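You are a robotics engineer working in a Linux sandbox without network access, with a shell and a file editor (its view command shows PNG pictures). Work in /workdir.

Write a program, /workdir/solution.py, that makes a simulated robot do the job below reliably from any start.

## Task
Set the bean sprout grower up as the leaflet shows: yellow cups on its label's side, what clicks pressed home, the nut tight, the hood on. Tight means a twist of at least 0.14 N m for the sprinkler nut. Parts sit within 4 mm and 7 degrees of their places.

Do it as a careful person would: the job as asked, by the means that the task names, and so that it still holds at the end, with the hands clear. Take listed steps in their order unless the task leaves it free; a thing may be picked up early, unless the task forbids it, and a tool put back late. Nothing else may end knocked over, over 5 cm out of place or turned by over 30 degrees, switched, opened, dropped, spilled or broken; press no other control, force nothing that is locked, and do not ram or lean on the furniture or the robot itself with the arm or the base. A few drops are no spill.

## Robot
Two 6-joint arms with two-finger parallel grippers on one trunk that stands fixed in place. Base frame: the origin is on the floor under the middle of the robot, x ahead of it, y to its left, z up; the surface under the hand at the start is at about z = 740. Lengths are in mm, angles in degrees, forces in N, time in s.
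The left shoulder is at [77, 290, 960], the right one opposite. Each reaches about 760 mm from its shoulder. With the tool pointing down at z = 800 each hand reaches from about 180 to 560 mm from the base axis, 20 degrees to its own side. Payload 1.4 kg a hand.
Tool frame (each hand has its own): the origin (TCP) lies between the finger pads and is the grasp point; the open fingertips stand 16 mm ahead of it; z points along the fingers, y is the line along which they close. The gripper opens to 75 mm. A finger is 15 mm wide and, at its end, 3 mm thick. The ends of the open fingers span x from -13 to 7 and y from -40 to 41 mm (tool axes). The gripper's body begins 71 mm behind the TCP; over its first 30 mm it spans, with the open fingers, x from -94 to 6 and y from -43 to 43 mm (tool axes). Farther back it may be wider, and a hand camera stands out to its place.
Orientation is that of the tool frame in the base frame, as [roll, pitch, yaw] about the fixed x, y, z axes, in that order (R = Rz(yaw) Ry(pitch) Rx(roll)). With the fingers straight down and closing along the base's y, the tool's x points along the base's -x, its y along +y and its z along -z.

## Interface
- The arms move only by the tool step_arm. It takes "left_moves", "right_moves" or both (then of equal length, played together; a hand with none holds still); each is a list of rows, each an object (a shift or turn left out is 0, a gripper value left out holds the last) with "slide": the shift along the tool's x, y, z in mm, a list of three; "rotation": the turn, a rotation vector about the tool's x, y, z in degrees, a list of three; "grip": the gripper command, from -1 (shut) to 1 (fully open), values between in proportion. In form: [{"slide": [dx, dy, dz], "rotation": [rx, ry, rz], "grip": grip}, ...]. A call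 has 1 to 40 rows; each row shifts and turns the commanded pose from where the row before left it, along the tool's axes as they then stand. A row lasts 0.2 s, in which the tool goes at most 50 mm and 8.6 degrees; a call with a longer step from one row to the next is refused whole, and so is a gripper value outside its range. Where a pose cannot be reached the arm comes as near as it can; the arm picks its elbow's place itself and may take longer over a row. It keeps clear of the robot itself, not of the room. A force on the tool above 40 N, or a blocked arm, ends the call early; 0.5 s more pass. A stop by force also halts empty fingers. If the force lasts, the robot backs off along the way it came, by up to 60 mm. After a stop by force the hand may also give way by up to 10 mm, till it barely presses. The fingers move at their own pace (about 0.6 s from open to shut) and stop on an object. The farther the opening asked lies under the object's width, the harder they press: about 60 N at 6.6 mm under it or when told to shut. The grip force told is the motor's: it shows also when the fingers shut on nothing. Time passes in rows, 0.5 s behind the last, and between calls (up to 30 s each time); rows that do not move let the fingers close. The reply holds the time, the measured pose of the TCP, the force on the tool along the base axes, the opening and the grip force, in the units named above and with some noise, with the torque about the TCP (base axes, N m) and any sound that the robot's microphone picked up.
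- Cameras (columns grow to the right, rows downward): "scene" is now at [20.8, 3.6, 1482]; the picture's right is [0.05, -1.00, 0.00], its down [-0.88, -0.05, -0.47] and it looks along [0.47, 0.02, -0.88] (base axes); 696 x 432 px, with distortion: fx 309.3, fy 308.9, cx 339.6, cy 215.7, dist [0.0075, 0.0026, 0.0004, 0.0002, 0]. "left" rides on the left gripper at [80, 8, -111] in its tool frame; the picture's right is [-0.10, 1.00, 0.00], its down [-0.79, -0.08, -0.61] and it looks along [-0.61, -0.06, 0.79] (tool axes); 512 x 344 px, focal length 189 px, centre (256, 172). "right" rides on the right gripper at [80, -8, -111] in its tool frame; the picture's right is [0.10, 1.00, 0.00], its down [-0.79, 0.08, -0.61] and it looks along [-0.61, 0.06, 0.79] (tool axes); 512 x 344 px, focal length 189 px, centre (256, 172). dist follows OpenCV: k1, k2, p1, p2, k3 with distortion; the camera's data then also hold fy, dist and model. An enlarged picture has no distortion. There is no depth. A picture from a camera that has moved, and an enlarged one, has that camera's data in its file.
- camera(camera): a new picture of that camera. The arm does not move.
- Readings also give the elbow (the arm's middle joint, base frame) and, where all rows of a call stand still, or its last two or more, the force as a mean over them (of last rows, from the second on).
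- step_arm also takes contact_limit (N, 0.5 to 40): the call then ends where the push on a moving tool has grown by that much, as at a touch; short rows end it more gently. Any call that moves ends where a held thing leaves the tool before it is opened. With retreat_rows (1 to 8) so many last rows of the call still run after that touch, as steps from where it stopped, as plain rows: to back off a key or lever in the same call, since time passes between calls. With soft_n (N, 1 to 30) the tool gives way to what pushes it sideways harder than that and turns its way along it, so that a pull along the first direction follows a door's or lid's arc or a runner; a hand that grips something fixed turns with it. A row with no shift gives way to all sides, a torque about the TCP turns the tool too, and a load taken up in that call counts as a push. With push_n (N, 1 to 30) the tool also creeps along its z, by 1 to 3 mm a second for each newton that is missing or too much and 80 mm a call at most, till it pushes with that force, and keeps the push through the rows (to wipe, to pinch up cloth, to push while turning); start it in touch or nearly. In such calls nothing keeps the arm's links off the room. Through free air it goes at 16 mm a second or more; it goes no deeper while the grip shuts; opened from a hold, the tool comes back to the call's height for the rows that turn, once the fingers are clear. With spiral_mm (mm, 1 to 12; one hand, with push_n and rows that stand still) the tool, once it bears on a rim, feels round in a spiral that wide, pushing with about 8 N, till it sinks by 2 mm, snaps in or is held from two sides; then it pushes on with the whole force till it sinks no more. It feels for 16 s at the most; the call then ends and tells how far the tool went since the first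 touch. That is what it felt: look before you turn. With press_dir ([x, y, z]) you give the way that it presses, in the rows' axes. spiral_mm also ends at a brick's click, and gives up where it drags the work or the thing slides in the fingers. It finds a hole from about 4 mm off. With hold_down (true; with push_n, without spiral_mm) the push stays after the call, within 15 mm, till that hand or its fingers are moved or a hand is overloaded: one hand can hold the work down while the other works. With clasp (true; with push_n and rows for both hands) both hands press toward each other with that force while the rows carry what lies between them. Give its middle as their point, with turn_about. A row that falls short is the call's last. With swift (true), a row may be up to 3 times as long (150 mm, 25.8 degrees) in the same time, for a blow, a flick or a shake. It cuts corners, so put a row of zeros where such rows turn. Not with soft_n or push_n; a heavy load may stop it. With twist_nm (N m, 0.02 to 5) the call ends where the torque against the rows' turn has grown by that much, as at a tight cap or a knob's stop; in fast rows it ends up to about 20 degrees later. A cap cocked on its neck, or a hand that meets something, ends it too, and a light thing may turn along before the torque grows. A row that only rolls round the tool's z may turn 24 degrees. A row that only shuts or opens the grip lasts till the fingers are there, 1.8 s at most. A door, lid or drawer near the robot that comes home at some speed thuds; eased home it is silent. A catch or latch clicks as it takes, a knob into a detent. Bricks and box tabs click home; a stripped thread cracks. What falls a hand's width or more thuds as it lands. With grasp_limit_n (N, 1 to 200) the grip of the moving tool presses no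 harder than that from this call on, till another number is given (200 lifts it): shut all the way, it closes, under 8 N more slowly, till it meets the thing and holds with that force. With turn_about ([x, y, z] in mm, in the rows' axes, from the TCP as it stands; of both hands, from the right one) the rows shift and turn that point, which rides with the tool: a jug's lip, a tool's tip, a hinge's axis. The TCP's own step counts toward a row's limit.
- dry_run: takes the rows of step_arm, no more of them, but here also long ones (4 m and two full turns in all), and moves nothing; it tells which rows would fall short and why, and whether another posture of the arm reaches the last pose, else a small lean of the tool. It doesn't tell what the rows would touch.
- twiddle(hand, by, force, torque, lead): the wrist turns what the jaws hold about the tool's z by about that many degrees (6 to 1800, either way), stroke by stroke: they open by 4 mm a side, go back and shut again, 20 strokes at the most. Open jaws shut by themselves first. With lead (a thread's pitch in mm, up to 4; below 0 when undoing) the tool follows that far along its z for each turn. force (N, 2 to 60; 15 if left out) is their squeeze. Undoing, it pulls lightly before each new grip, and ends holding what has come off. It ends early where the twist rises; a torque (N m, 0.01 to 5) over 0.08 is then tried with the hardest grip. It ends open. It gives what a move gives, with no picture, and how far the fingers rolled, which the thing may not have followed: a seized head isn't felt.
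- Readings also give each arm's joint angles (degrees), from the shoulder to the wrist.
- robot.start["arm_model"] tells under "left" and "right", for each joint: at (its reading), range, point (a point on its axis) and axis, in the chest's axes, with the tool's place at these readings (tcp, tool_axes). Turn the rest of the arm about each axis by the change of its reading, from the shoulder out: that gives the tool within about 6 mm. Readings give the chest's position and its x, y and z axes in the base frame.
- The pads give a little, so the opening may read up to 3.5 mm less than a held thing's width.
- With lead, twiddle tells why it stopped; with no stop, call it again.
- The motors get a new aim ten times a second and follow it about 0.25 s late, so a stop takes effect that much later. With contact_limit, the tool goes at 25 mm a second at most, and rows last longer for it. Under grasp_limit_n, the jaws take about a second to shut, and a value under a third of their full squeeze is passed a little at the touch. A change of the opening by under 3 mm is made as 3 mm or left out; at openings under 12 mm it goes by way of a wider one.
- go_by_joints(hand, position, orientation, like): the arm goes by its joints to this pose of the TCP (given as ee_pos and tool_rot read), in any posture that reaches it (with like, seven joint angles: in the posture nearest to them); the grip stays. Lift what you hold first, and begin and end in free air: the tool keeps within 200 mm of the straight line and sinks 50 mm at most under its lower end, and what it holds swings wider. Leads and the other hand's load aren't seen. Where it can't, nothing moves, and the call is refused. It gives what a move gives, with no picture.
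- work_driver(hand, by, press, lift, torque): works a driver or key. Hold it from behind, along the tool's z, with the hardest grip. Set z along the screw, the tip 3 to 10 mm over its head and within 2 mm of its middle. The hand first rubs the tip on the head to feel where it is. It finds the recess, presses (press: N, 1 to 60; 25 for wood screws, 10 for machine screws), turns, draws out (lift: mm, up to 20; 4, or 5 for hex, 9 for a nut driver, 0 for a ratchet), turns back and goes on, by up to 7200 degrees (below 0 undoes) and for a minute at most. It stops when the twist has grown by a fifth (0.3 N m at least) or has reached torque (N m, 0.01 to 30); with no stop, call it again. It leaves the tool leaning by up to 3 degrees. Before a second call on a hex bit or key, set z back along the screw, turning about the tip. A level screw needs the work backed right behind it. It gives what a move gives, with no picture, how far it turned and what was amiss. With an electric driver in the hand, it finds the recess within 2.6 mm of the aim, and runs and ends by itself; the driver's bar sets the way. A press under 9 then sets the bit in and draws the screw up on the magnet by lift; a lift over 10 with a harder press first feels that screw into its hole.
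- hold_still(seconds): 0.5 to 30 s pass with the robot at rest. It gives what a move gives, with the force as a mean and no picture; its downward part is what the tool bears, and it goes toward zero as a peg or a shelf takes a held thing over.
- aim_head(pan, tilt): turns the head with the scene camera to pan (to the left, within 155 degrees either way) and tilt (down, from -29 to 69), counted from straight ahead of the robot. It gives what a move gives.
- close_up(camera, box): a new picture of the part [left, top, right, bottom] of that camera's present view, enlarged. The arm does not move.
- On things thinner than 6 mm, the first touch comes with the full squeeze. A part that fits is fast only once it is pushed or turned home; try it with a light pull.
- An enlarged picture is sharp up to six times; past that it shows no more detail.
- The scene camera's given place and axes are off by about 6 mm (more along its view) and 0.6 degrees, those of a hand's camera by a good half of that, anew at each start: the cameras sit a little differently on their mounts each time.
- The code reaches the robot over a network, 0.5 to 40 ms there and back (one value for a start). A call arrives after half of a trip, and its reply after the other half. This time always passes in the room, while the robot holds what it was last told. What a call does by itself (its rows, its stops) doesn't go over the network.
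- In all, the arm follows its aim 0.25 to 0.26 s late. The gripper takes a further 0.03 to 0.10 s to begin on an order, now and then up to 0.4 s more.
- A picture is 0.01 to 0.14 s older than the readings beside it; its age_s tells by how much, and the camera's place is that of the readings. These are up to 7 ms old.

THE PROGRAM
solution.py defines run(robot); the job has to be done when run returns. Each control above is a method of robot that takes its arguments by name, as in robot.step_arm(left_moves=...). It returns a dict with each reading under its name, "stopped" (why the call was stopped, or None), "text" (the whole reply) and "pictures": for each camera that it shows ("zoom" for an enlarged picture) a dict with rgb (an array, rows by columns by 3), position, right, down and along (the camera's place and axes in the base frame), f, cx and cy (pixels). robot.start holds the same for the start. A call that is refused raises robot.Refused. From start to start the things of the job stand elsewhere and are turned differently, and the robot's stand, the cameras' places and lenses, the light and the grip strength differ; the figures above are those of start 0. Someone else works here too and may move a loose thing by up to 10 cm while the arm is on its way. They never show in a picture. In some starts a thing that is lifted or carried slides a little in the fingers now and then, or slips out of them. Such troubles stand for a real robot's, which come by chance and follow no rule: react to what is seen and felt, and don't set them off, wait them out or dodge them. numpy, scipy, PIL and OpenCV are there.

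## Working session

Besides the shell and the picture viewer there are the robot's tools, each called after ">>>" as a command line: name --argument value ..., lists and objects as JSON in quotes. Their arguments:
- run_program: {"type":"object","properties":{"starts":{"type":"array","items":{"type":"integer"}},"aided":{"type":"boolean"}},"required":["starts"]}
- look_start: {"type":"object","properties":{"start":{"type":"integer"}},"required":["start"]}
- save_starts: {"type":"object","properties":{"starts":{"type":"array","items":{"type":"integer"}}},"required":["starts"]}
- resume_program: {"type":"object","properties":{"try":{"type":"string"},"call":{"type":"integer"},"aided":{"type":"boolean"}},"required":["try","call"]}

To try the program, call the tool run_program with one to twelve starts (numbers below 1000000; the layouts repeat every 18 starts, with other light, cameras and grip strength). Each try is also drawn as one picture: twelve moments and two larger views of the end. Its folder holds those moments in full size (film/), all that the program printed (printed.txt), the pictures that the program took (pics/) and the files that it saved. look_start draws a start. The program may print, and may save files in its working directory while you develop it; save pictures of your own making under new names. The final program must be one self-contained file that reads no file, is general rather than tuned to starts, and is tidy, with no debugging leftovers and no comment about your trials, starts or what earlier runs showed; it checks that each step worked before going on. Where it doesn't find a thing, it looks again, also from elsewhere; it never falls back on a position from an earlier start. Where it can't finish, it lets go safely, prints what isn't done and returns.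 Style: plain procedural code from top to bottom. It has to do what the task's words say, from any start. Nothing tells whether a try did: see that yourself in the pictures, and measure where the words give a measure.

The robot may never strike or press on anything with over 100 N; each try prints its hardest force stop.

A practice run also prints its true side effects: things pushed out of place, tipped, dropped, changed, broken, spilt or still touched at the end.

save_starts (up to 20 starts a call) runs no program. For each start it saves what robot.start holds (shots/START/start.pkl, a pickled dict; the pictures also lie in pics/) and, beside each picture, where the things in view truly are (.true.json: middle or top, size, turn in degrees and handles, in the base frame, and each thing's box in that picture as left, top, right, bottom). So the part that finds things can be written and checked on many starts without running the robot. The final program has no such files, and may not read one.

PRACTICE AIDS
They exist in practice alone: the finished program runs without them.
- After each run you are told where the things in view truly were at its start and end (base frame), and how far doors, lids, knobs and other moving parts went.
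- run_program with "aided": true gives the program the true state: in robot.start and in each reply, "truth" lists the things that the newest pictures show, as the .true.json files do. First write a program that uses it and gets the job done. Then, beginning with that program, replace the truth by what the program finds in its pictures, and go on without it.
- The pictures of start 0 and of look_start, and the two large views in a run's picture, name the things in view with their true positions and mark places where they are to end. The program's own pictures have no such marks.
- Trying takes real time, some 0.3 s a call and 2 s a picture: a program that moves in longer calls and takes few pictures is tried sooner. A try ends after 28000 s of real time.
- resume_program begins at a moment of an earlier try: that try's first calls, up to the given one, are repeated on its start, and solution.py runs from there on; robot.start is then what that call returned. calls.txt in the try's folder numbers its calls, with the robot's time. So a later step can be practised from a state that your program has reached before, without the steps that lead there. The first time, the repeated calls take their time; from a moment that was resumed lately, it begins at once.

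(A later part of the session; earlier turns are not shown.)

```bash
cd /workdir && cat src/6_survey.py
```

```text
# ---------------------------------------------------------------- finding the things

TABLE, BOARD = 740.0, 749.0
# hue, saturation and brightness (the grey board's is 1), each from and to
COLOURS = {'yellow': (32, 58, 0.42, 1, 0.35, 9), 'green': (75, 145, 0.3, 1, 0.15, 9), 'blue': (200, 240, 0.33, 1, 0.2, 9),
           'red': (-18, 9, 0.42, 1, 0.3, 9), 'orange': (14, 32, 0.5, 1, 0.7, 9), 'white': (10, 72, 0.05, 0.28, 0.8, 9),
           'black': (-60, 300, 0, 0.3, 0, 0.5), 'brown': (0, 40, 0.15, 1, 0.15, 9), 'ground': (-60, 300, 0, 0.25, 0.5, 9)}
# name: colour, number, and about the area that it shows (square mm)
KIT = {'tank': ('brown', 1, 36000), 'hood': ('brown', 1, 40000), 'deck': ('white', 1, 15000), 'green cup': ('green', 2, 3600),
       'yellow cup': ('yellow', 2, 3400), 'cross': ('blue', 1, 2000), 'riser': ('blue', 1, 950), 'weight': ('white', 4, 1400),
       'pump': ('black', 1, 2100), 'nut': ('orange', 1, 750), 'cap': ('red', 1, 520)}


def add(name, pose):
    kind = name.split()[-1]
    key = next(key for key in (name + "'" * n for n in range(99)) if key not in THINGS)
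    THINGS[key] = dict(name=name, kind=kind, pose=pose, solids=SOLIDS[kind], fitted=False)
    return THINGS[key]


def named(name):
    return [t for t in THINGS.values() if t['name'] == name]


def forget(thing):
    del THINGS[next(key for key, t in THINGS.items() if t is thing)]


def half_height(kind):
    return max(solid[3] for solid in SOLIDS[kind]) / 2


def centre(thing):
    return apply(thing['pose'], [0, 0, half_height(thing['kind'])])


def tilt(T):
    return np.degrees(np.arccos(np.clip(T[..., 2, 2], -1, 1)))


def levelled(T, z):
    return frame([T[0, 3], T[1, 3], z], turn(2, heading(T)))


def lattice(xs, ys, zs):
    return np.stack(np.meshgrid(xs, ys, zs, indexing='ij'), -1).reshape(-1, 3).astype(float)


def sample(view, image, points):
    """The image's values where the points show, and which of them are in the picture."""
    seen = apply(inv(view['pose']), points)
    uv = pixels(view, seen).round().astype(int)
    inside = np.clip(uv, 0, view['size'] - 1)
    return image[inside[..., 1], inside[..., 0]], (uv == inside).all(-1) & (seen[..., 2] > 20)


def in_sight(eye, points, things):
    """Which points have a free line to the eye."""
    along = points[:, None] + np.arange(8, 330, 9)[:, None] * unit(eye - points)[:, None]
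    free = gaps(frame(along.reshape(-1, 3)), np.zeros((1, 4)), things).min(1, initial=9) > 0
    return free.reshape(len(points), -1).all(1)


def grey_of(view):
    """The colour that the board has in a wide view."""
    tones, inside = sample(view, view['tone'], apply(THINGS['board']['pose'], lattice(range(-160, 161, 10), range(-400, 401, 10), 0)))
    tones = tones[inside] if inside.sum() > 50 else view['tone'].reshape(-1, 3)
    hues = tones / tones.sum(1, keepdims=True)
    return np.median(tones[np.argsort(np.abs(hues - 1 / 3).sum(1) + (tones.mean(1) < 70))[:len(tones) // 2]], 0)


def painted(view, colour):
    hsv = cv2.cvtColor(np.float32((view['tone'] - 14) / (view['grey'] - 14)), cv2.COLOR_RGB2HSV)
    hsv[..., 0] = (hsv[..., 0] + 60) % 360 - 60
    return ((hsv >= COLOURS[colour][::2]) & (hsv <= COLOURS[colour][1::2])).all(2).astype(np.uint8)


def silhouette(view, faces):
    seen, mask = apply(inv(view['pose']), faces).reshape(-1, 3), np.zeros(view['size'][::-1], np.uint8)
    if seen[:, 2].min() > 10:
        cv2.fillConvexPoly(mask, cv2.convexHull(pixels(view, seen).round().astype(np.int32)), 1)
    return cv2.dilate(mask, np.ones((5, 5), np.uint8)) > 0


def halves(board):
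    return [scene_view(apply(board, oblong(200, 340, 0, (20, y))), 0) for y in (280, -280)]


def find_board(view):
    """Find the grey board by its border on the greener table, and set the scene camera level on it."""
    spots, greenness = lattice(range(280, 660, 6), range(-260, 261, 6), BOARD), np.log(view['tone']) @ [-0.5, 1, -0.5]
    options = []
    for R in turn(2, np.arange(-15, 16, 3)):
        inner, outer = (sample(view, greenness, spots[:, None] + oblong(170 + d, 410 + d, 0, per_side=24) @ R.T)[0] for d in (-9, 9))
        step = np.clip(outer - inner, -0.1, 0.1).mean(1)
        options.append((step.max(), frame(spots[step.argmax()], R)))
    T, SCENE['pose'] = max(options, key=lambda option: option[0])[1], view['pose']
    T, score, _ = refine(halves(T), SHAPES['board'], T, [20, 20, 8, 1, 1, 2], faces_of([THINGS['robot']]),
                         (10, 10, 8, 6, 4, 3, 2, 2), count=600)
    show('board', view, [(SHAPES['board'], T)], None, score, T[:3, 3], rotvec(T[:3, :3]))  #D
    if score < 0.15:
        raise Trouble('the board is not seen')
    eye = view['pose'][:3, 3]
    fix = frame(eye, rotmat(np.degrees(np.cross(T[:3, 2], UP)))) @ frame(-eye)
    fix = shifted(fix, (BOARD - (fix @ T)[2, 3]) * UP)
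    add('board', levelled(fix @ T, BOARD))
    SCENE['pose'] = view['pose'] = fix @ view['pose']


def sweep(view, kind, height, turns, count=3):
    """The likeliest poses of a large thing that stands on a level, by its edges."""
    spots, scores, C = lattice(range(230, 860, 8), range(-700, 701, 8), height), [], inv(view['pose'])
    for R in turns:
        points, directions = edge_points(view, SHAPES[kind], frame([500, 0, height], R), count=70, margin=999)
        seen = np.float32(apply(C, spots))[:, None] + np.float32(points @ R.T @ C[:3, :3].T)
        along = np.float32(directions @ R.T @ C[:3, :3].T)
        tangent = along[:, :2] * seen[..., 2:] - seen[..., :2] * along[:, 2:]
        way = np.round(np.arctan2(tangent[..., 0], -tangent[..., 1]) * 12 / np.pi).astype(int) % 12
        at = np.clip(pixels(view, seen) + 1.5, 0, view['size'] + 1).astype(int)
        scores.append(edge_maps(view, 3)[way, at[..., 1], at[..., 0]].mean(1))
    best, which = np.max(scores, 0), np.argmax(scores, 0)
    for _ in range(count):
        k = best.argmax()
        yield frame(spots[k], turns[which[k]])
        best[np.linalg.norm(spots - spots[k], axis=1) < 40] = -9


def patches(view, name):
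    """Where patches of a part's colour lie that may be that part, each with a rank (low is likely)."""
    colour, _, area = KIT[name]
    mask, known, around = painted(view, colour), False, painted(view, 'ground')
    for thing in THINGS.values():
        if thing['kind'] in SHAPES and thing['kind'] != 'board':
            hull = silhouette(view, faces_of([thing]))
            known = known | hull
            if thing['name'] not in KIT or KIT[thing['name']][0] == colour:
                mask[hull] = 0
    _, _, boxes, middles = cv2.connectedComponentsWithStats(cv2.morphologyEx(mask, cv2.MORPH_OPEN, np.ones((2, 2))))
    found, eye = [], view['pose'][:3, 3]
    for (left, top, wide, high, size), (u, v) in zip(boxes[1:], middles[1:]):
        ray = view['pose'][:3, :3] @ np.r_[([u, v] - view['centre']) / view['f'], 1]
        depth = (BOARD + 0.9 * half_height(name.split()[-1]) - eye[2]) / min(ray[2], -0.05)
        point, share, pad = eye + depth * ray, size * (depth / view['f']) ** 2 / area, int(25 * view['f'] / depth)
        if 0.04 < share < 4 and 140 < point[0] < 900 and abs(point[1]) < 850:
            ground = around[max(top - pad, 0):top + high + pad, max(left - pad, 0):left + wide + pad].mean()
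            found.append((abs(np.log(share)) + known[int(v), int(u)] + 8 * max(0.3 - ground, 0), point))
    return found


def resting(kind, T, eye):
    """Slide a pose along the line of sight to the farthest place in view where the part lies on something."""
    middle, things = apply(T, [0, 0, half_height(kind)]), [t for t in THINGS.values() if t['kind'] not in ('robot', 'hood')]
    shifts = np.arange(-220, 90, 0.7)[:, None] * unit(middle - eye)
    supports = [t for t in things if t['fitted'] or t['kind'] in ('table', 'board', 'deck')]
    free = gaps(shifted(T, shifts), part_balls(kind), supports).min(1) > -0.3
    shifts = shifts[:-1][free[:-1] & ~free[1:] & (middle[2] + shifts[:-1, 2] > TABLE)]
    shown = shifts[in_sight(eye, middle + shifts + 6 * UP, supports)] if len(shifts) else shifts
    return shifted(T, shown[-1] if len(shown) else shifts[-1] if len(shifts) else 0)


def identify(view, name, middle, reach, blockers, yaws=None):
    """Fit a part near a point, upright or else lying any way. Gives its pose and how sure that is."""
    kind, colour, found = name.split()[-1], painted(view, KIT[name][0]), []
    down = frame([0, 0, -half_height(kind)])
    shape, repeat = moved(SHAPES[kind], down), 36 if kind == 'nut' else PARTS[kind]['repeat']
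    standing = join(shape, moved(SHAPES['holder'], down)) if kind == 'riser' else shape
    upright = turn(2, np.arange(0, repeat, 9) if yaws is None else yaws)
    leaning = rotmat(np.random.default_rng(0).normal(size=(50, 3)) * [16, 16, 0]) @ turn(2, 37 * np.arange(50))
    tumbled = Rotation.random(260 if repeat == 90 else 130, random_state=0).as_matrix()
    enough = 0.55 if kind in ('hood', 'deck', 'riser') else 0.92 if kind == 'cap' else 0.75
    depth = 0.03 * np.linalg.norm(middle - view['pose'][:3, 3]) + 8

    def drawn(form, T, blockers):
        return len(np.unique(pixels(view, apply(inv(view['pose']) @ T, edge_points(view, form, T, blockers, 900)[0])) // 4, axis=0))

    for form, turns, slant in ((standing, upright, 0.3), (shape, leaning, 8), (shape, tumbled, 12)):
        for T, score, _ in fits(view, form, frame(middle, turns), reach, [depth] * 3 + [slant, slant, 6], blockers, 2 + len(turns) // 12):
            length = drawn(form, T, blockers)
            score *= min(sample(view, colour, apply(T, shape['faces'].mean(1)))[0].mean() / 0.3, 1)
            score *= min(length / (0.5 * drawn(form, T, None) + 10), 1)
            found.append((score * length ** 0.5 * (1 - slant / 120), score, T))
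        _, score, T = max(found, key=lambda fit: fit[0])
        if score > enough:
            break
    if kind == 'cross' and tilt(T) > 90:
        T = T @ frame(R=turn(0, 180))
    T = (levelled(T, T[2, 3]) if tilt(T) < 6 else T) @ down
    rest = resting(kind, T, view['pose'][:3, 3])
    show(kind, view, [(SHAPES[kind], rest)], blockers, score, rest[:3, 3], 'tilt %.0f' % tilt(T), 'depth %.1f' % (T[2, 3] - rest[2, 3]))  #D
    return T if kind == 'cross' and T[2, 3] > rest[2, 3] else rest, score - 0.2 * (kind == 'cap')


def look_for(name, views, look, least):
    """Enlarge the likeliest patches in the views, until all parts of this name are found or no patch is left."""
    tried, radius = [], 8 + np.sqrt(KIT[name][2])
    while name in missing() and len(tried) < 3 + 2 * KIT[name][1]:
        ranked = sorted((patch for view in views for patch in patches(view, name)), key=lambda patch: patch[0])
        points = [point for _, point in ranked if all(np.linalg.norm(point - other) > 12 for other in tried)]
        if not points:
            return
        tried.append(points[0])
        view, blockers = look(points[0][None], 18 + radius)
        view['grey'] = views[0]['grey']
        T, score = identify(view, name, points[0], 8 + 0.4 * radius, blockers)
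        if score > least and all(np.linalg.norm(T[:3, 3] - other['pose'][:3, 3]) > 15 for other in named(name)):
            add(name, T)


def scene_look(points, margin):
    return scene_view(points, margin), faces_of(THINGS.values())


def find_tank(view):
    """Find the tank. Its white spigot tells on which side the label is."""
    for guess in sweep(view, 'tank', BOARD, turn(2, np.arange(0, 90, 6)), 4):
        near, blockers = scene_look(apply(guess, oblong(92, 92, 40)), 45)
        T, score, _ = locate(near, SHAPES['tank'], [guess], 16, [8, 8, 1, 0.1, 0.1, 3], blockers)
        show('tank', near, [(SHAPES['tank'], T)], blockers, score, T[:3, 3], heading(T))  #D
        if score > 0.4:
            spigots = [sample(near, near['tone'], apply(T @ Q, ring(2, 16, 8, (0, -48))))[0].mean() for Q in QUARTERS]
            SCENE['tank'] = levelled(T @ QUARTERS[np.argmax(spigots)], BOARD)
            add('tank', SCENE['tank'])['fitted'] = True
            return
    raise Trouble('the tank is not seen')


def missing():
    return [name for name, (_, number, _) in KIT.items() if len(named(name)) < number]


def find_furniture(view):
    for kind, turns in (('basket', turn(2, np.arange(0, 180, 6))), ('leaflet', turn(2, np.arange(-30, 31, 3)) @ turn(1, 29.5))):
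        found = [refine([view], SHAPES[kind], T, [8, 8, 2, 0.3, 0.3, 2], None, (5, 4, 3, 2)) for T in sweep(view, kind, TABLE, turns)]
        T, score, _ = max(found, key=lambda fit: fit[1])
        show(kind, view, [(SHAPES[kind], T)], None, score)  #D
        if score > 0.35:
            add(kind, T)


def survey(least):
    """Find the loose parts afresh with the scene camera, and the first time all that stands fixed."""
    view = SCENE['lens'] = make_view(SCENE['robot'].camera(camera='scene')['pictures']['scene'], SCENE.get('pose'))
    for thing in [t for t in THINGS.values() if t['name'] in KIT and not t['fitted']]:
        forget(thing)
    if 'board' not in THINGS:
        find_board(view)
        find_furniture(view)
    if 'tank' not in THINGS:
        find_tank(view)
    view['grey'] = grey_of(view)
    for name in [name for name in missing() if name in ('hood', 'deck')]:
        for guess in sweep(view, name, BOARD, turn(2, np.arange(0, 90, 6))):
            middle = apply(guess, [0, 0, half_height(name)])
            near, blockers = scene_look(middle[None], 150)
            T, score = identify(dict(near, grey=view['grey']), name, middle, 16, blockers, [heading(guess)])
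            if score > least:
                add(name, T)
                break
    views = [dict(half, grey=view['grey']) for half in halves(THINGS['board']['pose'])]
    for name in missing():
        look_for(name, views, scene_look, least)
    for name, stand in (('riser', 'holder'), ('cross', 'peg')):
        for thing in named(name):
            if stand not in THINGS and tilt(thing['pose']) < 6 and thing['pose'][2, 3] < BOARD + 14:
                add(stand, levelled(thing['pose'], BOARD))


def look_about(arm, least):
    """Look for the missing parts with a hand's camera, from where it is."""
    view = hand_view(arm, tool(arm)[None, :3, 3], 999)
    view['grey'] = grey_of(view)
    for name in missing():
        look_for(name, [view], lambda points, margin: (hand_view(arm, points, margin), screens(arm)), least)


def search():
    """Take a hand's camera to where it sees what the scene camera does not, and then over all the rest."""
    things = [t for t in THINGS.values() if t['kind'] not in ('table', 'board')]
    spots = apply(THINGS['board']['pose'], lattice(range(-195, 200, 30), range(-540, 601, 30), 14))
    spots = spots[gaps(frame(spots), np.zeros((1, 4)), things).min(1) > 0]
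    worth = np.where(in_sight(SCENE['pose'][:3, 3], spots, things), 0.03, 1) * (1 + 2 * (np.abs(spots - spots.mean(0))[:, 1] < 450))
    options = []
    for arm in ARMS.values():
        points = lattice(range(270, 600, 80), SIDE[arm['hand']] * np.arange(0, 600, 110), 950)
        out = points - shoulder(arm['hand'])
        poses = np.concatenate([tool_pose(points, np.degrees(np.arctan2(out[:, 1], out[:, 0])) + swing, -5) for swing in (-50, 0, 50)])
        for T in poses[(joints(arm, poses)[1] > 8) & (gaps(poses, hand_balls(arm['hand'], 75), things).min(1) > 35)]:
            eye = T @ arm['mount']
            seen = apply(inv(eye), spots)
            shown = (np.abs(seen[:, :2]) < seen[:, 2:] * [1.15, 0.75]).all(1) & (np.linalg.norm(seen, axis=1) < 400)
            shown[shown] = in_sight(eye[:3, 3], spots[shown], things) & ~hidden(seen[shown], apply(inv(arm['mount']), fingers(75, 4)['faces']))
            options.append((arm, T, shown))
    for k in range(6):
        if not missing():
            return
        arm, T, shown = max(options, key=lambda option: worth[option[2]].sum())
        note('search', missing(), arm['hand'], T[:3, 3], heading(T), worth[shown].sum(), worth.sum())  #D
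        worth[shown] *= 0.02
        park_others(arm)
        travel(arm, T, 75, 35)
        look_about(arm, 0.55 - 0.02 * k)
```

```bash
cd /workdir && sed -n 1,300p src/7_job.py
```

```text
# ---------------------------------------------------------------- choosing a grip

LEANS = np.arange(-35, 56, 5)
SPARE = 14          # how much wider than a part the fingers open


def grip_pose(kind, yaw, lean):
    """The tool's pose in the part's frame, with the lowest corner of the fingertips at the part's tip height."""
    part, lean = PARTS[kind], np.asarray(lean, float)
    c, s = np.cos(np.radians(lean)), np.sin(np.radians(lean))
    height = part['tips'] + np.max([(z - 9) * c + x * s for x, z in ((4.2, 16), (6, 11), (-7, 16), (-22, -4))], 0)
    at = np.stack([part['out'] + 0 * height, 0 * height, height], -1)
    return frame(R=turn(2, yaw)) @ tool_pose(at, 0, lean) @ frame([0, 0, -9])


def awkwardness(arm, poses, lift, width, things):
    """How ill each tool pose suits, with the way back along the fingers and a lift (inf: it cannot be done)."""
    ways = [poses, poses @ frame([0, 0, -40]), shifted(poses, lift * UP)]
    q, room = joints(arm, np.array(ways))
    room = room.min(0)
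    cost = np.where(room > 2, 0.3 * np.maximum(16 - room, 0) ** 2 + (q[0, ..., 4] / 14) ** 2 + (q[0, ..., 5] / 35) ** 2, np.inf)
    cost += np.maximum(165 - (poses @ arm['mount'])[..., 0, 3], 0)
    able = np.isfinite(cost)
    if able.any():
        gap = np.min([gaps(T[able], hand_balls(arm['hand'], width), things) for T in ways], 0)
        cost[able] += np.where(gap.min(1) > 0.3, (np.maximum(12 - gap, 0) ** 2).sum(1), np.inf)
    return cost


def choose_grip(arm, thing, seat, rise):
    """The best grip for taking a thing to its seat: its cost, the grip, and the seat turned to suit the arm."""
    part = PARTS[thing['kind']]
    yaws = np.arange(0, 360, 6 if part['facets'] == 36 else 5)
    grips = grip_pose(thing['kind'], yaws, LEANS[:, None])
    others, width = in_the_way(arm, thing), part['width'] + SPARE
    take = awkwardness(arm, thing['pose'] @ grips, part['free'] + 8, width, others + [thing])
    take[:, yaws % part['facets'] != 0] = np.inf
    put = awkwardness(arm, seat @ grips, rise, width, others + [dict(thing, pose=seat)])
    same = (yaws[:, None] - yaws) % part['repeat'] == 0
    cost = np.where(same, take[:, :, None] + put[:, None], np.inf) + (((LEANS - 22) / 5) ** 2)[:, None, None]
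    lean, at_take, at_put = np.unravel_index(cost.argmin(), cost.shape)
    note('grip', arm['hand'], thing['name'], 'lean', LEANS[lean], 'yaw', yaws[at_take], yaws[at_put], 'cost %.0f %.0f %.0f' % (cost.min(), take[lean, at_take], put[lean, at_put]))  #D
    return cost.min(), grips[lean, at_take], yaws[at_put] - yaws[at_take]


# ---------------------------------------------------------------- taking and fitting a part

def take(arm, thing, grip):
    """Grip a part and lift it. Where it is not as expected, look for it from here and give False."""
    part, shape = PARTS[thing['kind']], SHAPES[thing['kind']]
    width, slant = min(part['width'] + SPARE, 75), 1 if tilt(thing['pose']) < 1 else 4
    park_others(arm)
    travel(arm, thing['pose'] @ grip @ frame([0, 0, -40]), width)
    doubt = [3, 3, 4 if thing['kind'] == 'cross' or slant > 1 else 1.5, slant, slant, 2]
    T = sight(arm, hand_view(arm, outline(thing), 22), shape, thing['pose'], doubt, screens(arm, thing), 0.42, 35)
    if T is None:
        seek_again(arm, thing)
        return False
    thing['pose'] = T
    straight(arm, T @ grip @ frame([0, 0, -6]))
    view = hand_view(arm, outline(thing), 6)
    T, score, _ = locate(view, shape, [thing['pose']], 5, [1.5, 1.5, 1.5, 0.5, 0.5, 0.7], screens(arm, thing), 1)
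    show('near', view, [(shape, T)], screens(arm, thing), score, (inv(thing['pose']) @ T)[:3, 3], (inv(T @ grip) @ tool(arm))[:3, 3])  #D
    if score < 0.3:
        raise Trouble('the %s is not between the fingers' % thing['name'])
    thing['pose'] = T
    settle(arm, T @ grip)
    set_fingers(arm, 0, part['squeeze'])
    note('width', arm['width'])  #D
    if not part['width'] - 8 < arm['width'] < part['width'] + 2.5:
        set_fingers(arm, width)
        raise Trouble('the fingers did not close on the %s' % thing['name'])
    seen = inv(tool(arm)) @ thing['pose']
    pads = apply(seen, grip[:3, 3] + 9 * grip[:3, 2])
    square_on = rotmat(np.degrees(np.cross(seen[:3, :3] @ grip[:3, 1] if part['facets'] > 5 else
                                           unit(np.array([0, 1, 0]) - seen[:3, 2] * seen[1, 2]), [0, 1, 0])))
    arm['held'], arm['grip'], arm['taken'] = thing, inv(frame(pads * [1, 0, 1], square_on) @ frame(-pads) @ seen), tool(arm)
    straight(arm, shifted(tool(arm), (part['free'] + 8) * (T[:3, 2] if tilt(T) < 8 else UP)), 8)
    check_load(arm)
    return True


def seek_again(arm, thing):
    forget(thing)
    look_about(arm, 0.5)
    if thing['name'] in missing():
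        raise Trouble('the %s is not where it was' % thing['name'])


def let_go(arm):
    thing = arm['held']
    thing['pose'] = tool(arm) @ inv(arm['grip'])
    arm['held'] = None
    set_fingers(arm, min(PARTS[thing['kind']]['width'] + SPARE, 75))
    straight(arm, tool(arm) @ frame([0, 0, -40]))


def put_down(arm, T):
    """Lower the tool to a pose at which what it holds stands on something, and let go."""
    travel(arm, shifted(T, (PARTS[arm['held']['kind']]['free'] + 12) * UP))
    straight(arm, shifted(T, -5 * UP), 5, free=False)
    press(arm, apply(tool(arm), [0, 0, 9]), 0)
    let_go(arm)


def free_spots(thing):
    """Places on the board or the table with room for a part and the fingers."""
    view, board, radius = SCENE['lens'], THINGS['board'], np.linalg.norm(part_balls(thing['kind'])[:, :2], axis=1).max()
    spots = lattice(range(210, 640, 30), range(-630, 631, 30), BOARD)
    inside = ([170, 410] - np.abs(apply(inv(board['pose']), spots)[:, :2])).min(1)
    spots[inside < 0, 2] = TABLE
    others = [t for t in THINGS.values() if t is not thing and t['kind'] not in ('table', 'board')]
    room = gaps(frame(spots + 8 * UP), np.zeros((1, 4)), others).min(1)
    plain = sample(view, painted(view, 'ground'), spots[:, None] + ring(radius + 20, 0, 16))[0].mean(1) > 0.85
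    good = plain & (np.abs(inside) > radius + 12) & (room > radius + 20)
    return spots[good], np.maximum(radius + 50 - room[good], 0) + np.maximum(radius + 35 - np.abs(inside[good]), 0)


def choose_move(arm, thing):
    """The best way to stand a part up within easy reach, or else to lay it down on the way there: cost, grip, tool pose."""
    part, (spots, cramped) = PARTS[thing['kind']], free_spots(thing)
    out = (spots - shoulder(arm['hand']))[:, :2]
    cramped = cramped + (np.maximum(np.linalg.norm(out, axis=1) - 380, 0) / 10) ** 2
    near = np.argsort(cramped)[:24]
    yaws, leans, width = np.arange(0, 360, part['facets']), np.arange(-180, 180, 5), min(part['width'] + SPARE, 75)
    slants = {s: s * s / 10 for s in ((0,) if thing['kind'] == 'riser' else (-20, -10, 0, 10, 20))}
    if tilt(thing['pose']) > 45:
        slants.update({side * s: (300 if tilt(thing['pose']) < 135 else 100) + (s - 90) ** 2 / 10 for s in (80, 90, 100, 110) for side in (1, -1)})
    headings = np.degrees(np.arctan2(out[near, 1], out[near, 0])) + np.array([-40, 0, 40])[:, None]
    others, balls, best = in_the_way(arm, thing), part_balls(thing['kind']), (np.inf, None, None)
    for depth in (9, 12):
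        grips = frame(R=turn(2, yaws)) @ tool_pose([part['out'], 0, part['waist']], 0, leans[:, None]) @ frame([0, 0, -depth])
        poses, take_cost = thing['pose'] @ grips, np.full(grips.shape[:2], np.inf)
        sensible = (poses[..., 2, 2] < -0.5) & (np.abs(poses[..., 2, 1]) < 0.4)
        take_cost[sensible] = awkwardness(arm, poses[sensible], part['free'] + 8, width, others + [thing]) + 5 * (depth - 9)
        for lean, costs, row in zip(leans, take_cost, grips):
            for slant, penalty in slants.items():
                lean_down = (lean - slant + 180) % 360 - 180
                if costs.min() + penalty < best[0] and -45 <= lean_down <= 60 and len(near):
                    held = tool_pose([0, 0, 0], 0, lean_down) @ inv(row[costs.argmin()])
                    offset = apply(held, [0, 0, half_height(thing['kind'])]) * [1, 1, 0] + (apply(held, balls[:, :3])[:, 2].min() - 2) * UP
                    downs = frame(spots[near], turn(2, headings)) @ tool_pose(-offset, 0, lean_down)
                    cost = costs.min() + penalty + cramped[near] + awkwardness(arm, downs, 25, width, others)
                    if cost.min() < best[0]:
                        best = cost.min(), row[costs.argmin()], downs.reshape(-1, 4, 4)[cost.argmin()]
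                        DEV['move'] = (lean, slant, lean_down, depth, costs.min())  #D
    note('move', arm['hand'], thing['name'], '%.0f' % best[0], DEV.pop('move', None), None if best[2] is None else best[2][:3, 3])  #D
    return best


def restage(thing):
    """Move a part that no single grip takes to its seat."""
    cost, grip, down, arm = min(((*choose_move(arm, thing), arm) for arm in ARMS.values()), key=lambda plan: plan[0])
    if not np.isfinite(cost):
        raise Trouble('no hand can take the %s' % thing['name'])
    if take(arm, thing, grip):
        goal = down @ inv(grip) @ arm['grip']
        put_down(arm, frame(goal[:3, 3], down[:3, :3]))
        seek_again(arm, thing)


def landing(arm, tip, height):
    """The joints and the place of a point on the tool, once the shoulder alone has lowered it to a height."""
    q = arm['q'].copy()
    for _ in range(3):
        point = apply(tool(arm, q), tip)
        q[1] += (height - point[2]) / rates(arm, point, q)[2, 1]
    return q, point


def line_up(arm, mouth, play):
    """Trim the wrist until lowering the shoulder would bring the part's foot onto the mouth."""
    tip = inv(arm['grip'])[:3, 3]
    for _ in range(12):
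        q, point = landing(arm, tip, mouth[2])
        miss = (mouth - point)[:2]
        note('line', miss, 'gap %.1f' % (apply(tool(arm), tip)[2] - mouth[2]))  #D
        if np.linalg.norm(miss) < play:
            return
        J = rates(arm, point, q)
        J = J[:2] - np.outer(J[:2, 1], J[2] / J[2, 1])
        step = np.zeros(6)
        step[[3, 4]] = np.linalg.solve(J[:, [3, 4]], miss)
        if abs(step[4]) < 0.3:
            step[4], step[[3, 5]] = 0, np.linalg.solve(J[:, [3, 5]], miss)
        nudge(arm, np.clip(step, -2, 2) * (np.abs(step) * np.linalg.norm(J, axis=0) > 0.55 * play))


def poise(arm, seat, height, drop):
    """Bring the part to where the shoulder alone lowers it, by drop mm, to this height over its seat."""
    over = seat @ frame([0, 0, height])
    q = joints(arm, over @ arm['grip'])[0]
    q[1] += drop / rates(arm, over[:3, 3], q)[2, 1]
    straight(arm, tool(arm, q), 8)


def lower(arm, height):
    """Lower the part's foot to a height by the shoulder alone, so that the other joints' friction holds them."""
    aim = landing(arm, inv(arm['grip'])[:3, 3], height)[0] + arm['sag'] + np.eye(6)[1] * arm['band']
    send(arm, list(np.linspace(arm['q'] + arm['sag'], aim, 5)) + [aim])


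def height_over(arm, seat):
    return (inv(seat) @ tool(arm) @ inv(arm['grip']))[2, 3]


def look_at_work(arm, base):
    """Find the base and the held part afresh."""
    wide = sight_grower(arm, outline(base), 10)
    near = check_load(arm)
    blockers = screens(arm, base)
    T, score, info = refine([wide, near], SHAPES[base['kind']], base['pose'], [1, 1, 0.5, 0.3, 0.3, 0.5], blockers, (5, 4, 3, 3, 2, 2))
    show('base', wide, [(SHAPES[base['kind']], T)], blockers, score, (inv(base['pose']) @ T)[:3, 3], np.sqrt(np.diag(np.linalg.inv(info + 1e-2 * np.eye(6)))))  #D
    return T


def press_home(arm, most):
    """Press what the fingers hold down, harder and harder till it clicks, and ease off."""
    for force in (3, 6, 10, 15, 20, 25, 30):
        if force <= most and not clicked():
            press(arm, apply(tool(arm), [0, 0, 9]), force)
            note('press', force, tool(arm)[:3, 3])  #D
    press(arm, apply(tool(arm), [0, 0, 9]), 0)


def centre_up(arm, base, place):
    """Shift a part that has play on its seat to the middle."""
    for _ in range(3):
        seat = look_at_work(arm, base) @ place
        note('centre', (inv(seat) @ arm['held']['pose'])[:3, 3])  #D
        if np.linalg.norm((inv(seat) @ arm['held']['pose'])[:2, 3]) < 1.4:
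            return
        poise(arm, seat, 0, 4)
        line_up(arm, seat[:3, 3], 0.7)
        lower(arm, seat[2, 3] - 3)
        press(arm, seat[:3, 3], 0)


def insert(arm, base, place):
    """Bring the held part into its place, which is given in the frame of the base."""
    thing = arm['held']
    kind, entry = thing['kind'], PARTS[thing['kind']]['entry']
    travel(arm, base['pose'] @ place @ frame([0, 0, entry + 22]) @ arm['grip'])
    check_load(arm)
    sight_grower(arm, outline(THINGS['tank']))
    for _ in range(5):
        goal = base['pose'] @ place @ arm['grip']
        if gaps(goal[None], hand_balls(arm['hand'], arm['width']), in_the_way(arm)).min() < -1.5:
            raise Trouble('the %s has slid too far in the fingers' % thing['name'])
        HEARD.clear()
        poise(arm, base['pose'] @ place, entry, 6.5)
        seat = look_at_work(arm, base) @ place
        mouth = apply(seat, [0, 0, entry])
        line_up(arm, mouth, PARTS[kind]['play'])
        lower(arm, mouth[2] - 9)
        where(arm, seat, 'lowered')  #D
        if height_over(arm, seat) > entry - 4:
            press_home(arm, 3)
            where(arm, seat, 'pushed')  #D
        if height_over(arm, seat) > entry - 3 and not clicked():
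            feel_in(arm)
            where(arm, seat, 'felt')  #D
        if height_over(arm, seat) > entry - 3 and not clicked():
            continue
        if not clicked():
            straight(arm, seat @ frame([0, 0, -2]) @ arm['grip'], 6, free=False)
            where(arm, seat, 'down')  #D
        if height_over(arm, seat) > 6 and not clicked():
            feel_in(arm)
            where(arm, seat, 'felt')  #D
        press_home(arm, 30 if kind in CLICKING else 3)
        where(arm, seat, 'eased')  #D
        if clicked() if kind in CLICKING else height_over(arm, seat) < 4:
            if kind in ('deck', 'cup'):
                centre_up(arm, base, place)
            return
    raise Trouble('the %s does not go in' % thing['name'])


def seated(view, kind, seat, blockers, reach=6):
    """The pose of a part, if the view shows it on its seat."""
    depths, yaws = ((0, -4, -7.5), (0, 9, 18, 27)) if kind == 'nut' else ((0,), (0,))
    guesses = [seat @ frame([0, 0, z], turn(2, yaw)) for z in depths for yaw in yaws]
    T, score, _ = locate(view, SHAPES[kind], guesses, reach, [2, 2, 3, 1.5, 1.5, 3], blockers)
    off = inv(seat) @ T
    heights = apply(off, ring(SOLIDS[kind][0][4], 0, 8))[:, 2]
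    show('placed', view, [(SHAPES[kind], T)], blockers, score, off[:3, 3], rotvec(off[:3, :3]))  #D
    if score > 0.38 and np.linalg.norm(off[:2, 3]) < 3.8 and heights.max() < 4.5 and heights.min() > min(depths) - 6:
        yaw = heading(off) if kind in ('deck', 'cross', 'nut', 'hood') else 0
        return seat @ frame([off[0, 3], off[1, 3], off[2, 3] * (kind == 'nut')], turn(2, yaw))


def fit(name, base, place):
    """Take the handiest loose part of this name to its seat. Gives the part, or None if it only got nearer to that."""
    kind, loose = name.split()[-1], [t for t in named(name) if not t['fitted']]
    if not loose:
        raise Trouble('no %s is found' % name)
    rise = PARTS[kind]['entry'] + (110 if kind == 'hood' else 22)
    plans = [(*choose_grip(arm, thing, base['pose'] @ place, rise), arm, thing) for thing in loose for arm in ARMS.values()]
```

```bash
cd /workdir && sed -n 301,600p src/7_job.py
```

```text
    cost, grip, yaw, arm, thing = min(plans, key=lambda plan: plan[0])
    if not np.isfinite(cost):
        return restage(loose[0])
    if not take(arm, thing, grip):
        return None
    if kind == 'hood':
        cover(arm, base['pose'] @ place @ frame(R=turn(2, yaw)))
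        let_go(arm)
        view, blockers = grower_view(np.concatenate([hand_faces(arm), faces_of([thing])])), hand_faces(arm)
    else:
        insert(arm, base, place @ frame(R=turn(2, yaw)))
        let_go(arm)
        view = hand_view(arm, outline(thing), 25)
        view['pose'] = sight_grower(arm, outline(THINGS['tank']))['pose']
        blockers = np.zeros((0, 3, 3))
    T = seated(view, kind, base['pose'] @ place, np.concatenate([blockers, screens(arm, thing)]))
    if T is None:
        raise Trouble('the %s does not sit right' % name)
    thing.update(pose=T, fitted=True)
    return thing


# ---------------------------------------------------------------- the nut

NUT_OPEN = 42


def choose_stroke():
    """The arm, the lean, the first heading and the length of the best stroke for turning the nut."""
    yaws, leans, options = np.arange(-180, 180, 3), np.arange(20, 51, 5), []
    things = [t for t in THINGS.values() if t['kind'] not in ('nut', 'cross', 'riser')]
    for arm in ARMS.values():
        for lean in leans:
            poses = frame(THINGS['nut']['pose'][:3, 3]) @ grip_pose('nut', yaws, lean + 0 * yaws)
            able = (joints(arm, poses)[1] > 8) & (gaps(poses, hand_balls(arm['hand'], NUT_OPEN), things).min(1) > 5)
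            for span in np.split(yaws[able], np.flatnonzero(np.diff(yaws[able]) > 3) + 1):
                if len(span) > 14:
                    length = min(np.ptp(span), 162)
                    options.append((length - 2 * lean + 0.01 * np.ptp(span), arm, lean, span.mean() + length / 2, length))
    if not options:
        raise Trouble('no arm can turn the nut')
    return max(options, key=lambda option: option[0])[1:]


def look_at_nut(arm):
    """Find the nut and the cross afresh. Gives the gap that is left between them."""
    nut, cross = THINGS['nut'], THINGS['cross']
    view, height = hand_view(arm, outline(cross), 6), nut['pose'][2, 3] - cross['pose'][2, 3]
    N, score, _ = locate(view, SHAPES['nut'], [nut['pose'] @ frame(R=turn(2, a)) for a in (0, 9, 18, 27)], 12,
                         [2, 2, 2, 0.3, 0.3, 6], hand_faces(arm), 4, 5)
    show('nut', view, [(SHAPES['nut'], N)], hand_faces(arm), score, (inv(nut['pose']) @ N)[:3, 3], heading(N))  #D
    nut['pose'] = N
    C, cross_score, _ = locate(view, SHAPES['cross'], N @ frame([0, 0, -height], turn(2, np.arange(0, 90, 4))), 2.5,
                               [0.1, 0.1, 2, 0.3, 0.3, 4], screens(arm, cross), 3, 5)
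    shift = C[:3, 3] - cross['pose'][:3, 3]
    show('cross', view, [(SHAPES['cross'], C)], screens(arm, cross), cross_score, shift, heading(C))  #D
    if min(score, cross_score) < 0.35:
        raise Trouble('the nut and the cross are not seen on the riser')
    for thing in fitted():
        thing['pose'] = shifted(thing['pose'], shift)
    nut['pose'], cross['pose'] = (frame(T[:3, 3], turn(2, heading(T))) for T in (N, C))
    return N[2, 3] - C[2, 3] - 10


def stroke(arm, lean, first, end, most, rate):
    """Grip the nut by the flats nearest to the first heading and turn it on, by rate degrees a row.

    Gives the twist that is read at the end."""
    nut = THINGS['nut']['pose']
    middle, yaw = nut[:3, 3] + 1.2 * UP, first - (first - heading(nut)) % 36
    angles = np.linspace(0, min(most, yaw - end), 2 + int(min(most, yaw - end) / rate))
    poses = frame(middle) @ grip_pose('nut', yaw - angles, lean + 0 * angles)
    settle(arm, poses[0])
    set_fingers(arm, 0, 25 if rate > 4 else 50)
    if not 23 < arm['width'] < 32:
        raise Trouble('the fingers did not close on the nut')
    glide(arm, joints(arm, poses[1:])[0], rest=0, free=False)
    twist = arm['twist']
    note('stroke %.0f by %.0f rate %.1f twist %.2f w %.1f' % (yaw, angles[-1], rate, twist, arm['width']), DEV['reply'][arm['hand'] + '_wrist_force'], arm['aim'] - arm['q'], 'dz %.1f' % (tool(arm)[2, 3] - poses[-1, 2, 3]))  #D
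    send(arm, [arm['aim']] * 5)
    press(arm, middle, 0)
    if HEARD[-1:] == ['pop']:
        press_home(arm, 25)
    set_fingers(arm, NUT_OPEN)
    back = np.linspace(yaw - angles[-1], first - 18, 2 + int(abs(first - 18 - yaw + angles[-1]) / 7))
    glide(arm, joints(arm, frame(middle + 3 * UP) @ grip_pose('nut', back, lean + 0 * back))[0])
    return twist


def tighten():
    """Run the nut down till it is tight; the riser then turns along, until the cross is square with the tank."""
    arm, lean, first, length = choose_stroke()
    note('strokes', arm['hand'], lean, first, length)  #D
    park_others(arm)
    start = grip_pose('nut', first - 18, lean)
    travel(arm, frame(THINGS['nut']['pose'][:3, 3]) @ start @ frame([0, 0, -40]), NUT_OPEN)
    sight_grower(arm, outline(THINGS['tank']))
    straight(arm, frame(THINGS['nut']['pose'][:3, 3] + 4 * UP) @ start)
    idle, tight = [], False
    for _ in range(60):
        if tight:
            sight_grower(arm, outline(THINGS['tank']), 0)
        gap = look_at_nut(arm)
        skew = (heading(THINGS['cross']['pose']) - heading(THINGS['tank']['pose']) + 3) % 90 - 3
        robot = arm['robot']; truth_nut(robot, gap, skew)  #D
        if tight and skew < 3:
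            return straight(arm, tool(arm) @ frame([0, 0, -40]))
        twist = stroke(arm, lean, first, first - length, skew if tight else length, 7 if gap > 1 and not tight else 2.5)
        if twist > (np.median(idle) if len(idle) > 2 else 0.1) + 0.2 and gap < 2.5:
            tight = True
        elif gap > 1:
            idle.append(twist)
    raise Trouble('the nut does not get tight')


# ---------------------------------------------------------------- the hood

def grower_view(blockers):
    """A picture from the scene camera, with that camera's pose set by the grower."""
    tank = THINGS['tank']['pose']
    view = scene_view(apply(tank, np.vstack([oblong(92, 92, z) for z in (0, 190)])), 14)
    T, score, _ = locate(view, grower_shape(), [tank], 14, [6, 6, 2, 0.2, 0.2, 1.5], blockers)
    show('scenetank', view, [(grower_shape(), T)], blockers, score, (inv(tank) @ T)[:3, 3], rotvec((inv(tank) @ T)[:3, :3]))  #D
    if score < 0.25:
        raise Trouble('the grower is not seen')
    return dict(view, pose=tank @ inv(T) @ view['pose'])


def see_hood(arm, reach):
    """Learn from the scene camera how the held hood stands over the tank."""
    hood = arm['held']
    hood['pose'] = tool(arm) @ inv(arm['grip'])
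    view = grower_view(np.concatenate([hand_faces(arm), faces_of([hood])]))
    if hood['pose'][2, 3] > BOARD + 100:
        view = dict(scene_view(outline(hood), 8 + reach), pose=view['pose'])
    blockers = np.concatenate([hand_faces(arm), faces_of(fitted())])
    draws = np.random.default_rng(0).normal(size=(8, 3)) * reach / 8
    guesses = [hood['pose']] + [hood['pose'] @ frame([0, 0, 0], rotmat(w)) for w in draws]
    H, score, _ = locate(view, SHAPES['hood'], guesses, reach, np.array([1, 1, 1, 0.5, 0.5, 0.5]) * reach / 3, blockers)
    show('scenehood', view, [(SHAPES['hood'], H)], blockers, score, (inv(hood['pose']) @ H)[:3, 3], (inv(THINGS['tank']['pose']) @ H)[:3, 3], rotvec((inv(THINGS['tank']['pose']) @ H)[:3, :3]))  #D
    if score < 0.3:
        raise Trouble('the hood is not seen over the tank')
    hood['pose'], arm['grip'] = H, inv(H) @ tool(arm)


def misfit(thing, seat):
    """How far the corners of a thing lie from where they would on the seat: sideways, and upward."""
    corners = oblong(90, 90, 0)
    miss = apply(inv(seat) @ thing['pose'], corners) - corners
    return np.abs(miss[:, :2]).max(), miss[:, 2].max()


def cover(arm, seat):
    """Lower the hood over the grower onto the tank's shoulder."""
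    hood = arm['held']
    travel(arm, seat @ frame([0, 0, 115]) @ arm['grip'], margin=15)
    see_hood(arm, 24)
    straight(arm, seat @ frame([0, 0, 110]) @ arm['grip'], 8)
    for _ in range(4):
        for _ in range(5):
            straight(arm, seat @ frame([0, 0, 21]) @ arm['grip'], 8)
            see_hood(arm, 9)
            note('misfit', misfit(hood, seat))  #D
            if misfit(hood, seat)[0] < 2:
                break
        straight(arm, seat @ frame([0, 0, -2]) @ arm['grip'], 4, free=False)
        where(arm, seat, 'down')  #D
        if height_over(arm, seat) > 5:
            feel_in(arm)
            where(arm, seat, 'felt')  #D
        HEARD.clear()
        press_home(arm, 10)
        see_hood(arm, 9)
        note('misfit', misfit(hood, seat))  #D
        if max(misfit(hood, seat)) < 4:
            return
    raise Trouble('the hood does not go on')


# ---------------------------------------------------------------- the job

HOLES = {'far left': (40, 40), 'far right': (40, -40), 'near left': (-40, 40), 'near right': (-40, -40)}
# step: the part, the step whose part it sits on, and where (x runs from the label's side to the far side)
STEPS = {'drain cap': ('cap', 'tank', (0, -48, 6.5)), 'pump': ('pump', 'tank', (0, 0, 6.5)),
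         'deck': ('deck', 'tank', (0, 0, 40)), 'riser': ('riser', 'deck', (0, 0, -14)),
         **{hole + ' cup': ('green cup' if x > 0 else 'yellow cup', 'deck', (x, y, -7.5)) for hole, (x, y) in HOLES.items()},
         **{hole + ' weight': ('weight', hole + ' cup', (0, 0, 40)) for hole in HOLES},
         'cross': ('cross', 'riser', (0, 0, 82)), 'nut': ('nut', 'riser', (0, 0, 99.5)), 'hood': ('hood', 'tank', (0, 0, 36))}


def get_bearings(arm):
    """Calibrate an arm and its camera on the fingers and the tank."""
    park_others(arm)
    find_mount(arm)
    middle = apply(THINGS['tank']['pose'], [0, 0, 150])
    out = middle[:2] - shoulder(arm['hand'])[:2]
    poses = tool_pose(middle - 40 * np.r_[unit(out), 0], np.degrees(np.arctan2(out[1], out[0])), np.arange(15, 55, 3))
    travel(arm, poses[np.argmax(joints(arm, poses)[1] > 8)], margin=50)
    sight_grower(arm, outline(THINGS['tank']), 40)
    sight_grower(arm, outline(THINGS['tank']), 5)
    note('bias', arm['bias'])  #D
    arm['ready'] = True


def clear_hands():
    """Put back whatever is still held, and take both hands out of the way."""
    for arm in ARMS.values():
        order(arm, 'hold_still', seconds=0.5)
        if arm['astray']:
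            relax(arm)
        thing = arm['held']
        if thing is not None and arm['width'] < PARTS[thing['kind']]['width'] - 9:
            arm['held'] = None
            forget(thing)
        elif thing is not None and thing['kind'] in CLICKING and clicked():
            let_go(arm)
        elif thing is not None:
            straight(arm, shifted(tool(arm), 15 * UP), 6)
            put_down(arm, arm['taken'])
        elif arm['squeeze'] > 5:
            set_fingers(arm, arm['width'] + SPARE)
        park(arm)


def take_stock(step, done, failures):
    """Find everything afresh; the part of the step in hand may have come to sit on its seat."""
    name, base, at = STEPS[step]
    clear_hands()
    for thing in named(name):
        if not any(thing is other for other in done.values()):
            forget(thing)
    if base in done and (name not in CLICKING or clicked()):
        T = seated(grower_view(None), name.split()[-1], done[base]['pose'] @ frame(at), faces_of(fitted()))
        if T is not None:
            add(name, T)['fitted'] = True
    order(ARMS['left'], 'aim_head', pan=0, tilt=56) if 'board' not in THINGS else None
    survey(0.55 - 0.02 * failures)
    done['tank'] = THINGS['tank']
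    for arm in ARMS.values():
        if not arm['ready']:
            get_bearings(arm)
    if missing():
        search()


def advance(step, done):
    """Go on with a step."""
    name, base, at = STEPS[step]
    sitting = [t for t in named(name) if t['fitted'] and not any(t is other for other in done.values())]
    thing = sitting[0] if sitting else fit(name, done[base], frame(at))
    if thing is not None:
        if name == 'nut':
            checkpoint('nuton', done)  #D
            tighten()
        done[step] = thing
        HEARD.clear()
        checkpoint(step, done)  #D


def run(robot):
    begin_log(robot)  #D
    SCENE['robot'], done, sure = robot, {}, False
    for hand in SIDE:
        ARMS[hand] = new_arm(robot, hand)
    add('robot', frame())
    add('table', frame([500, 0, TABLE]))
    sure = resume(robot, done)  #D
    for step in STEPS:
        if list(STEPS).index(step) >= STOP: break  #D
        for failures in range(9):
            if step in done:
                break
            note('=====', step)  #D
            try:
                if not sure:
                    take_stock(step, done, failures)
                    report(robot)  #D
                sure = True
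                advance(step, done)
            except Trouble as trouble:
                print('%s: %s' % (step, trouble))
                note('TROUBLE', trouble)  #D
                sure = False
        if step not in done:
            print('Not done:', ', '.join(step for step in STEPS if step not in done))
            break
    for _ in range(3):
        try:
            return clear_hands()
        except Trouble as trouble:
            print('Clearing the hands:', trouble)
```

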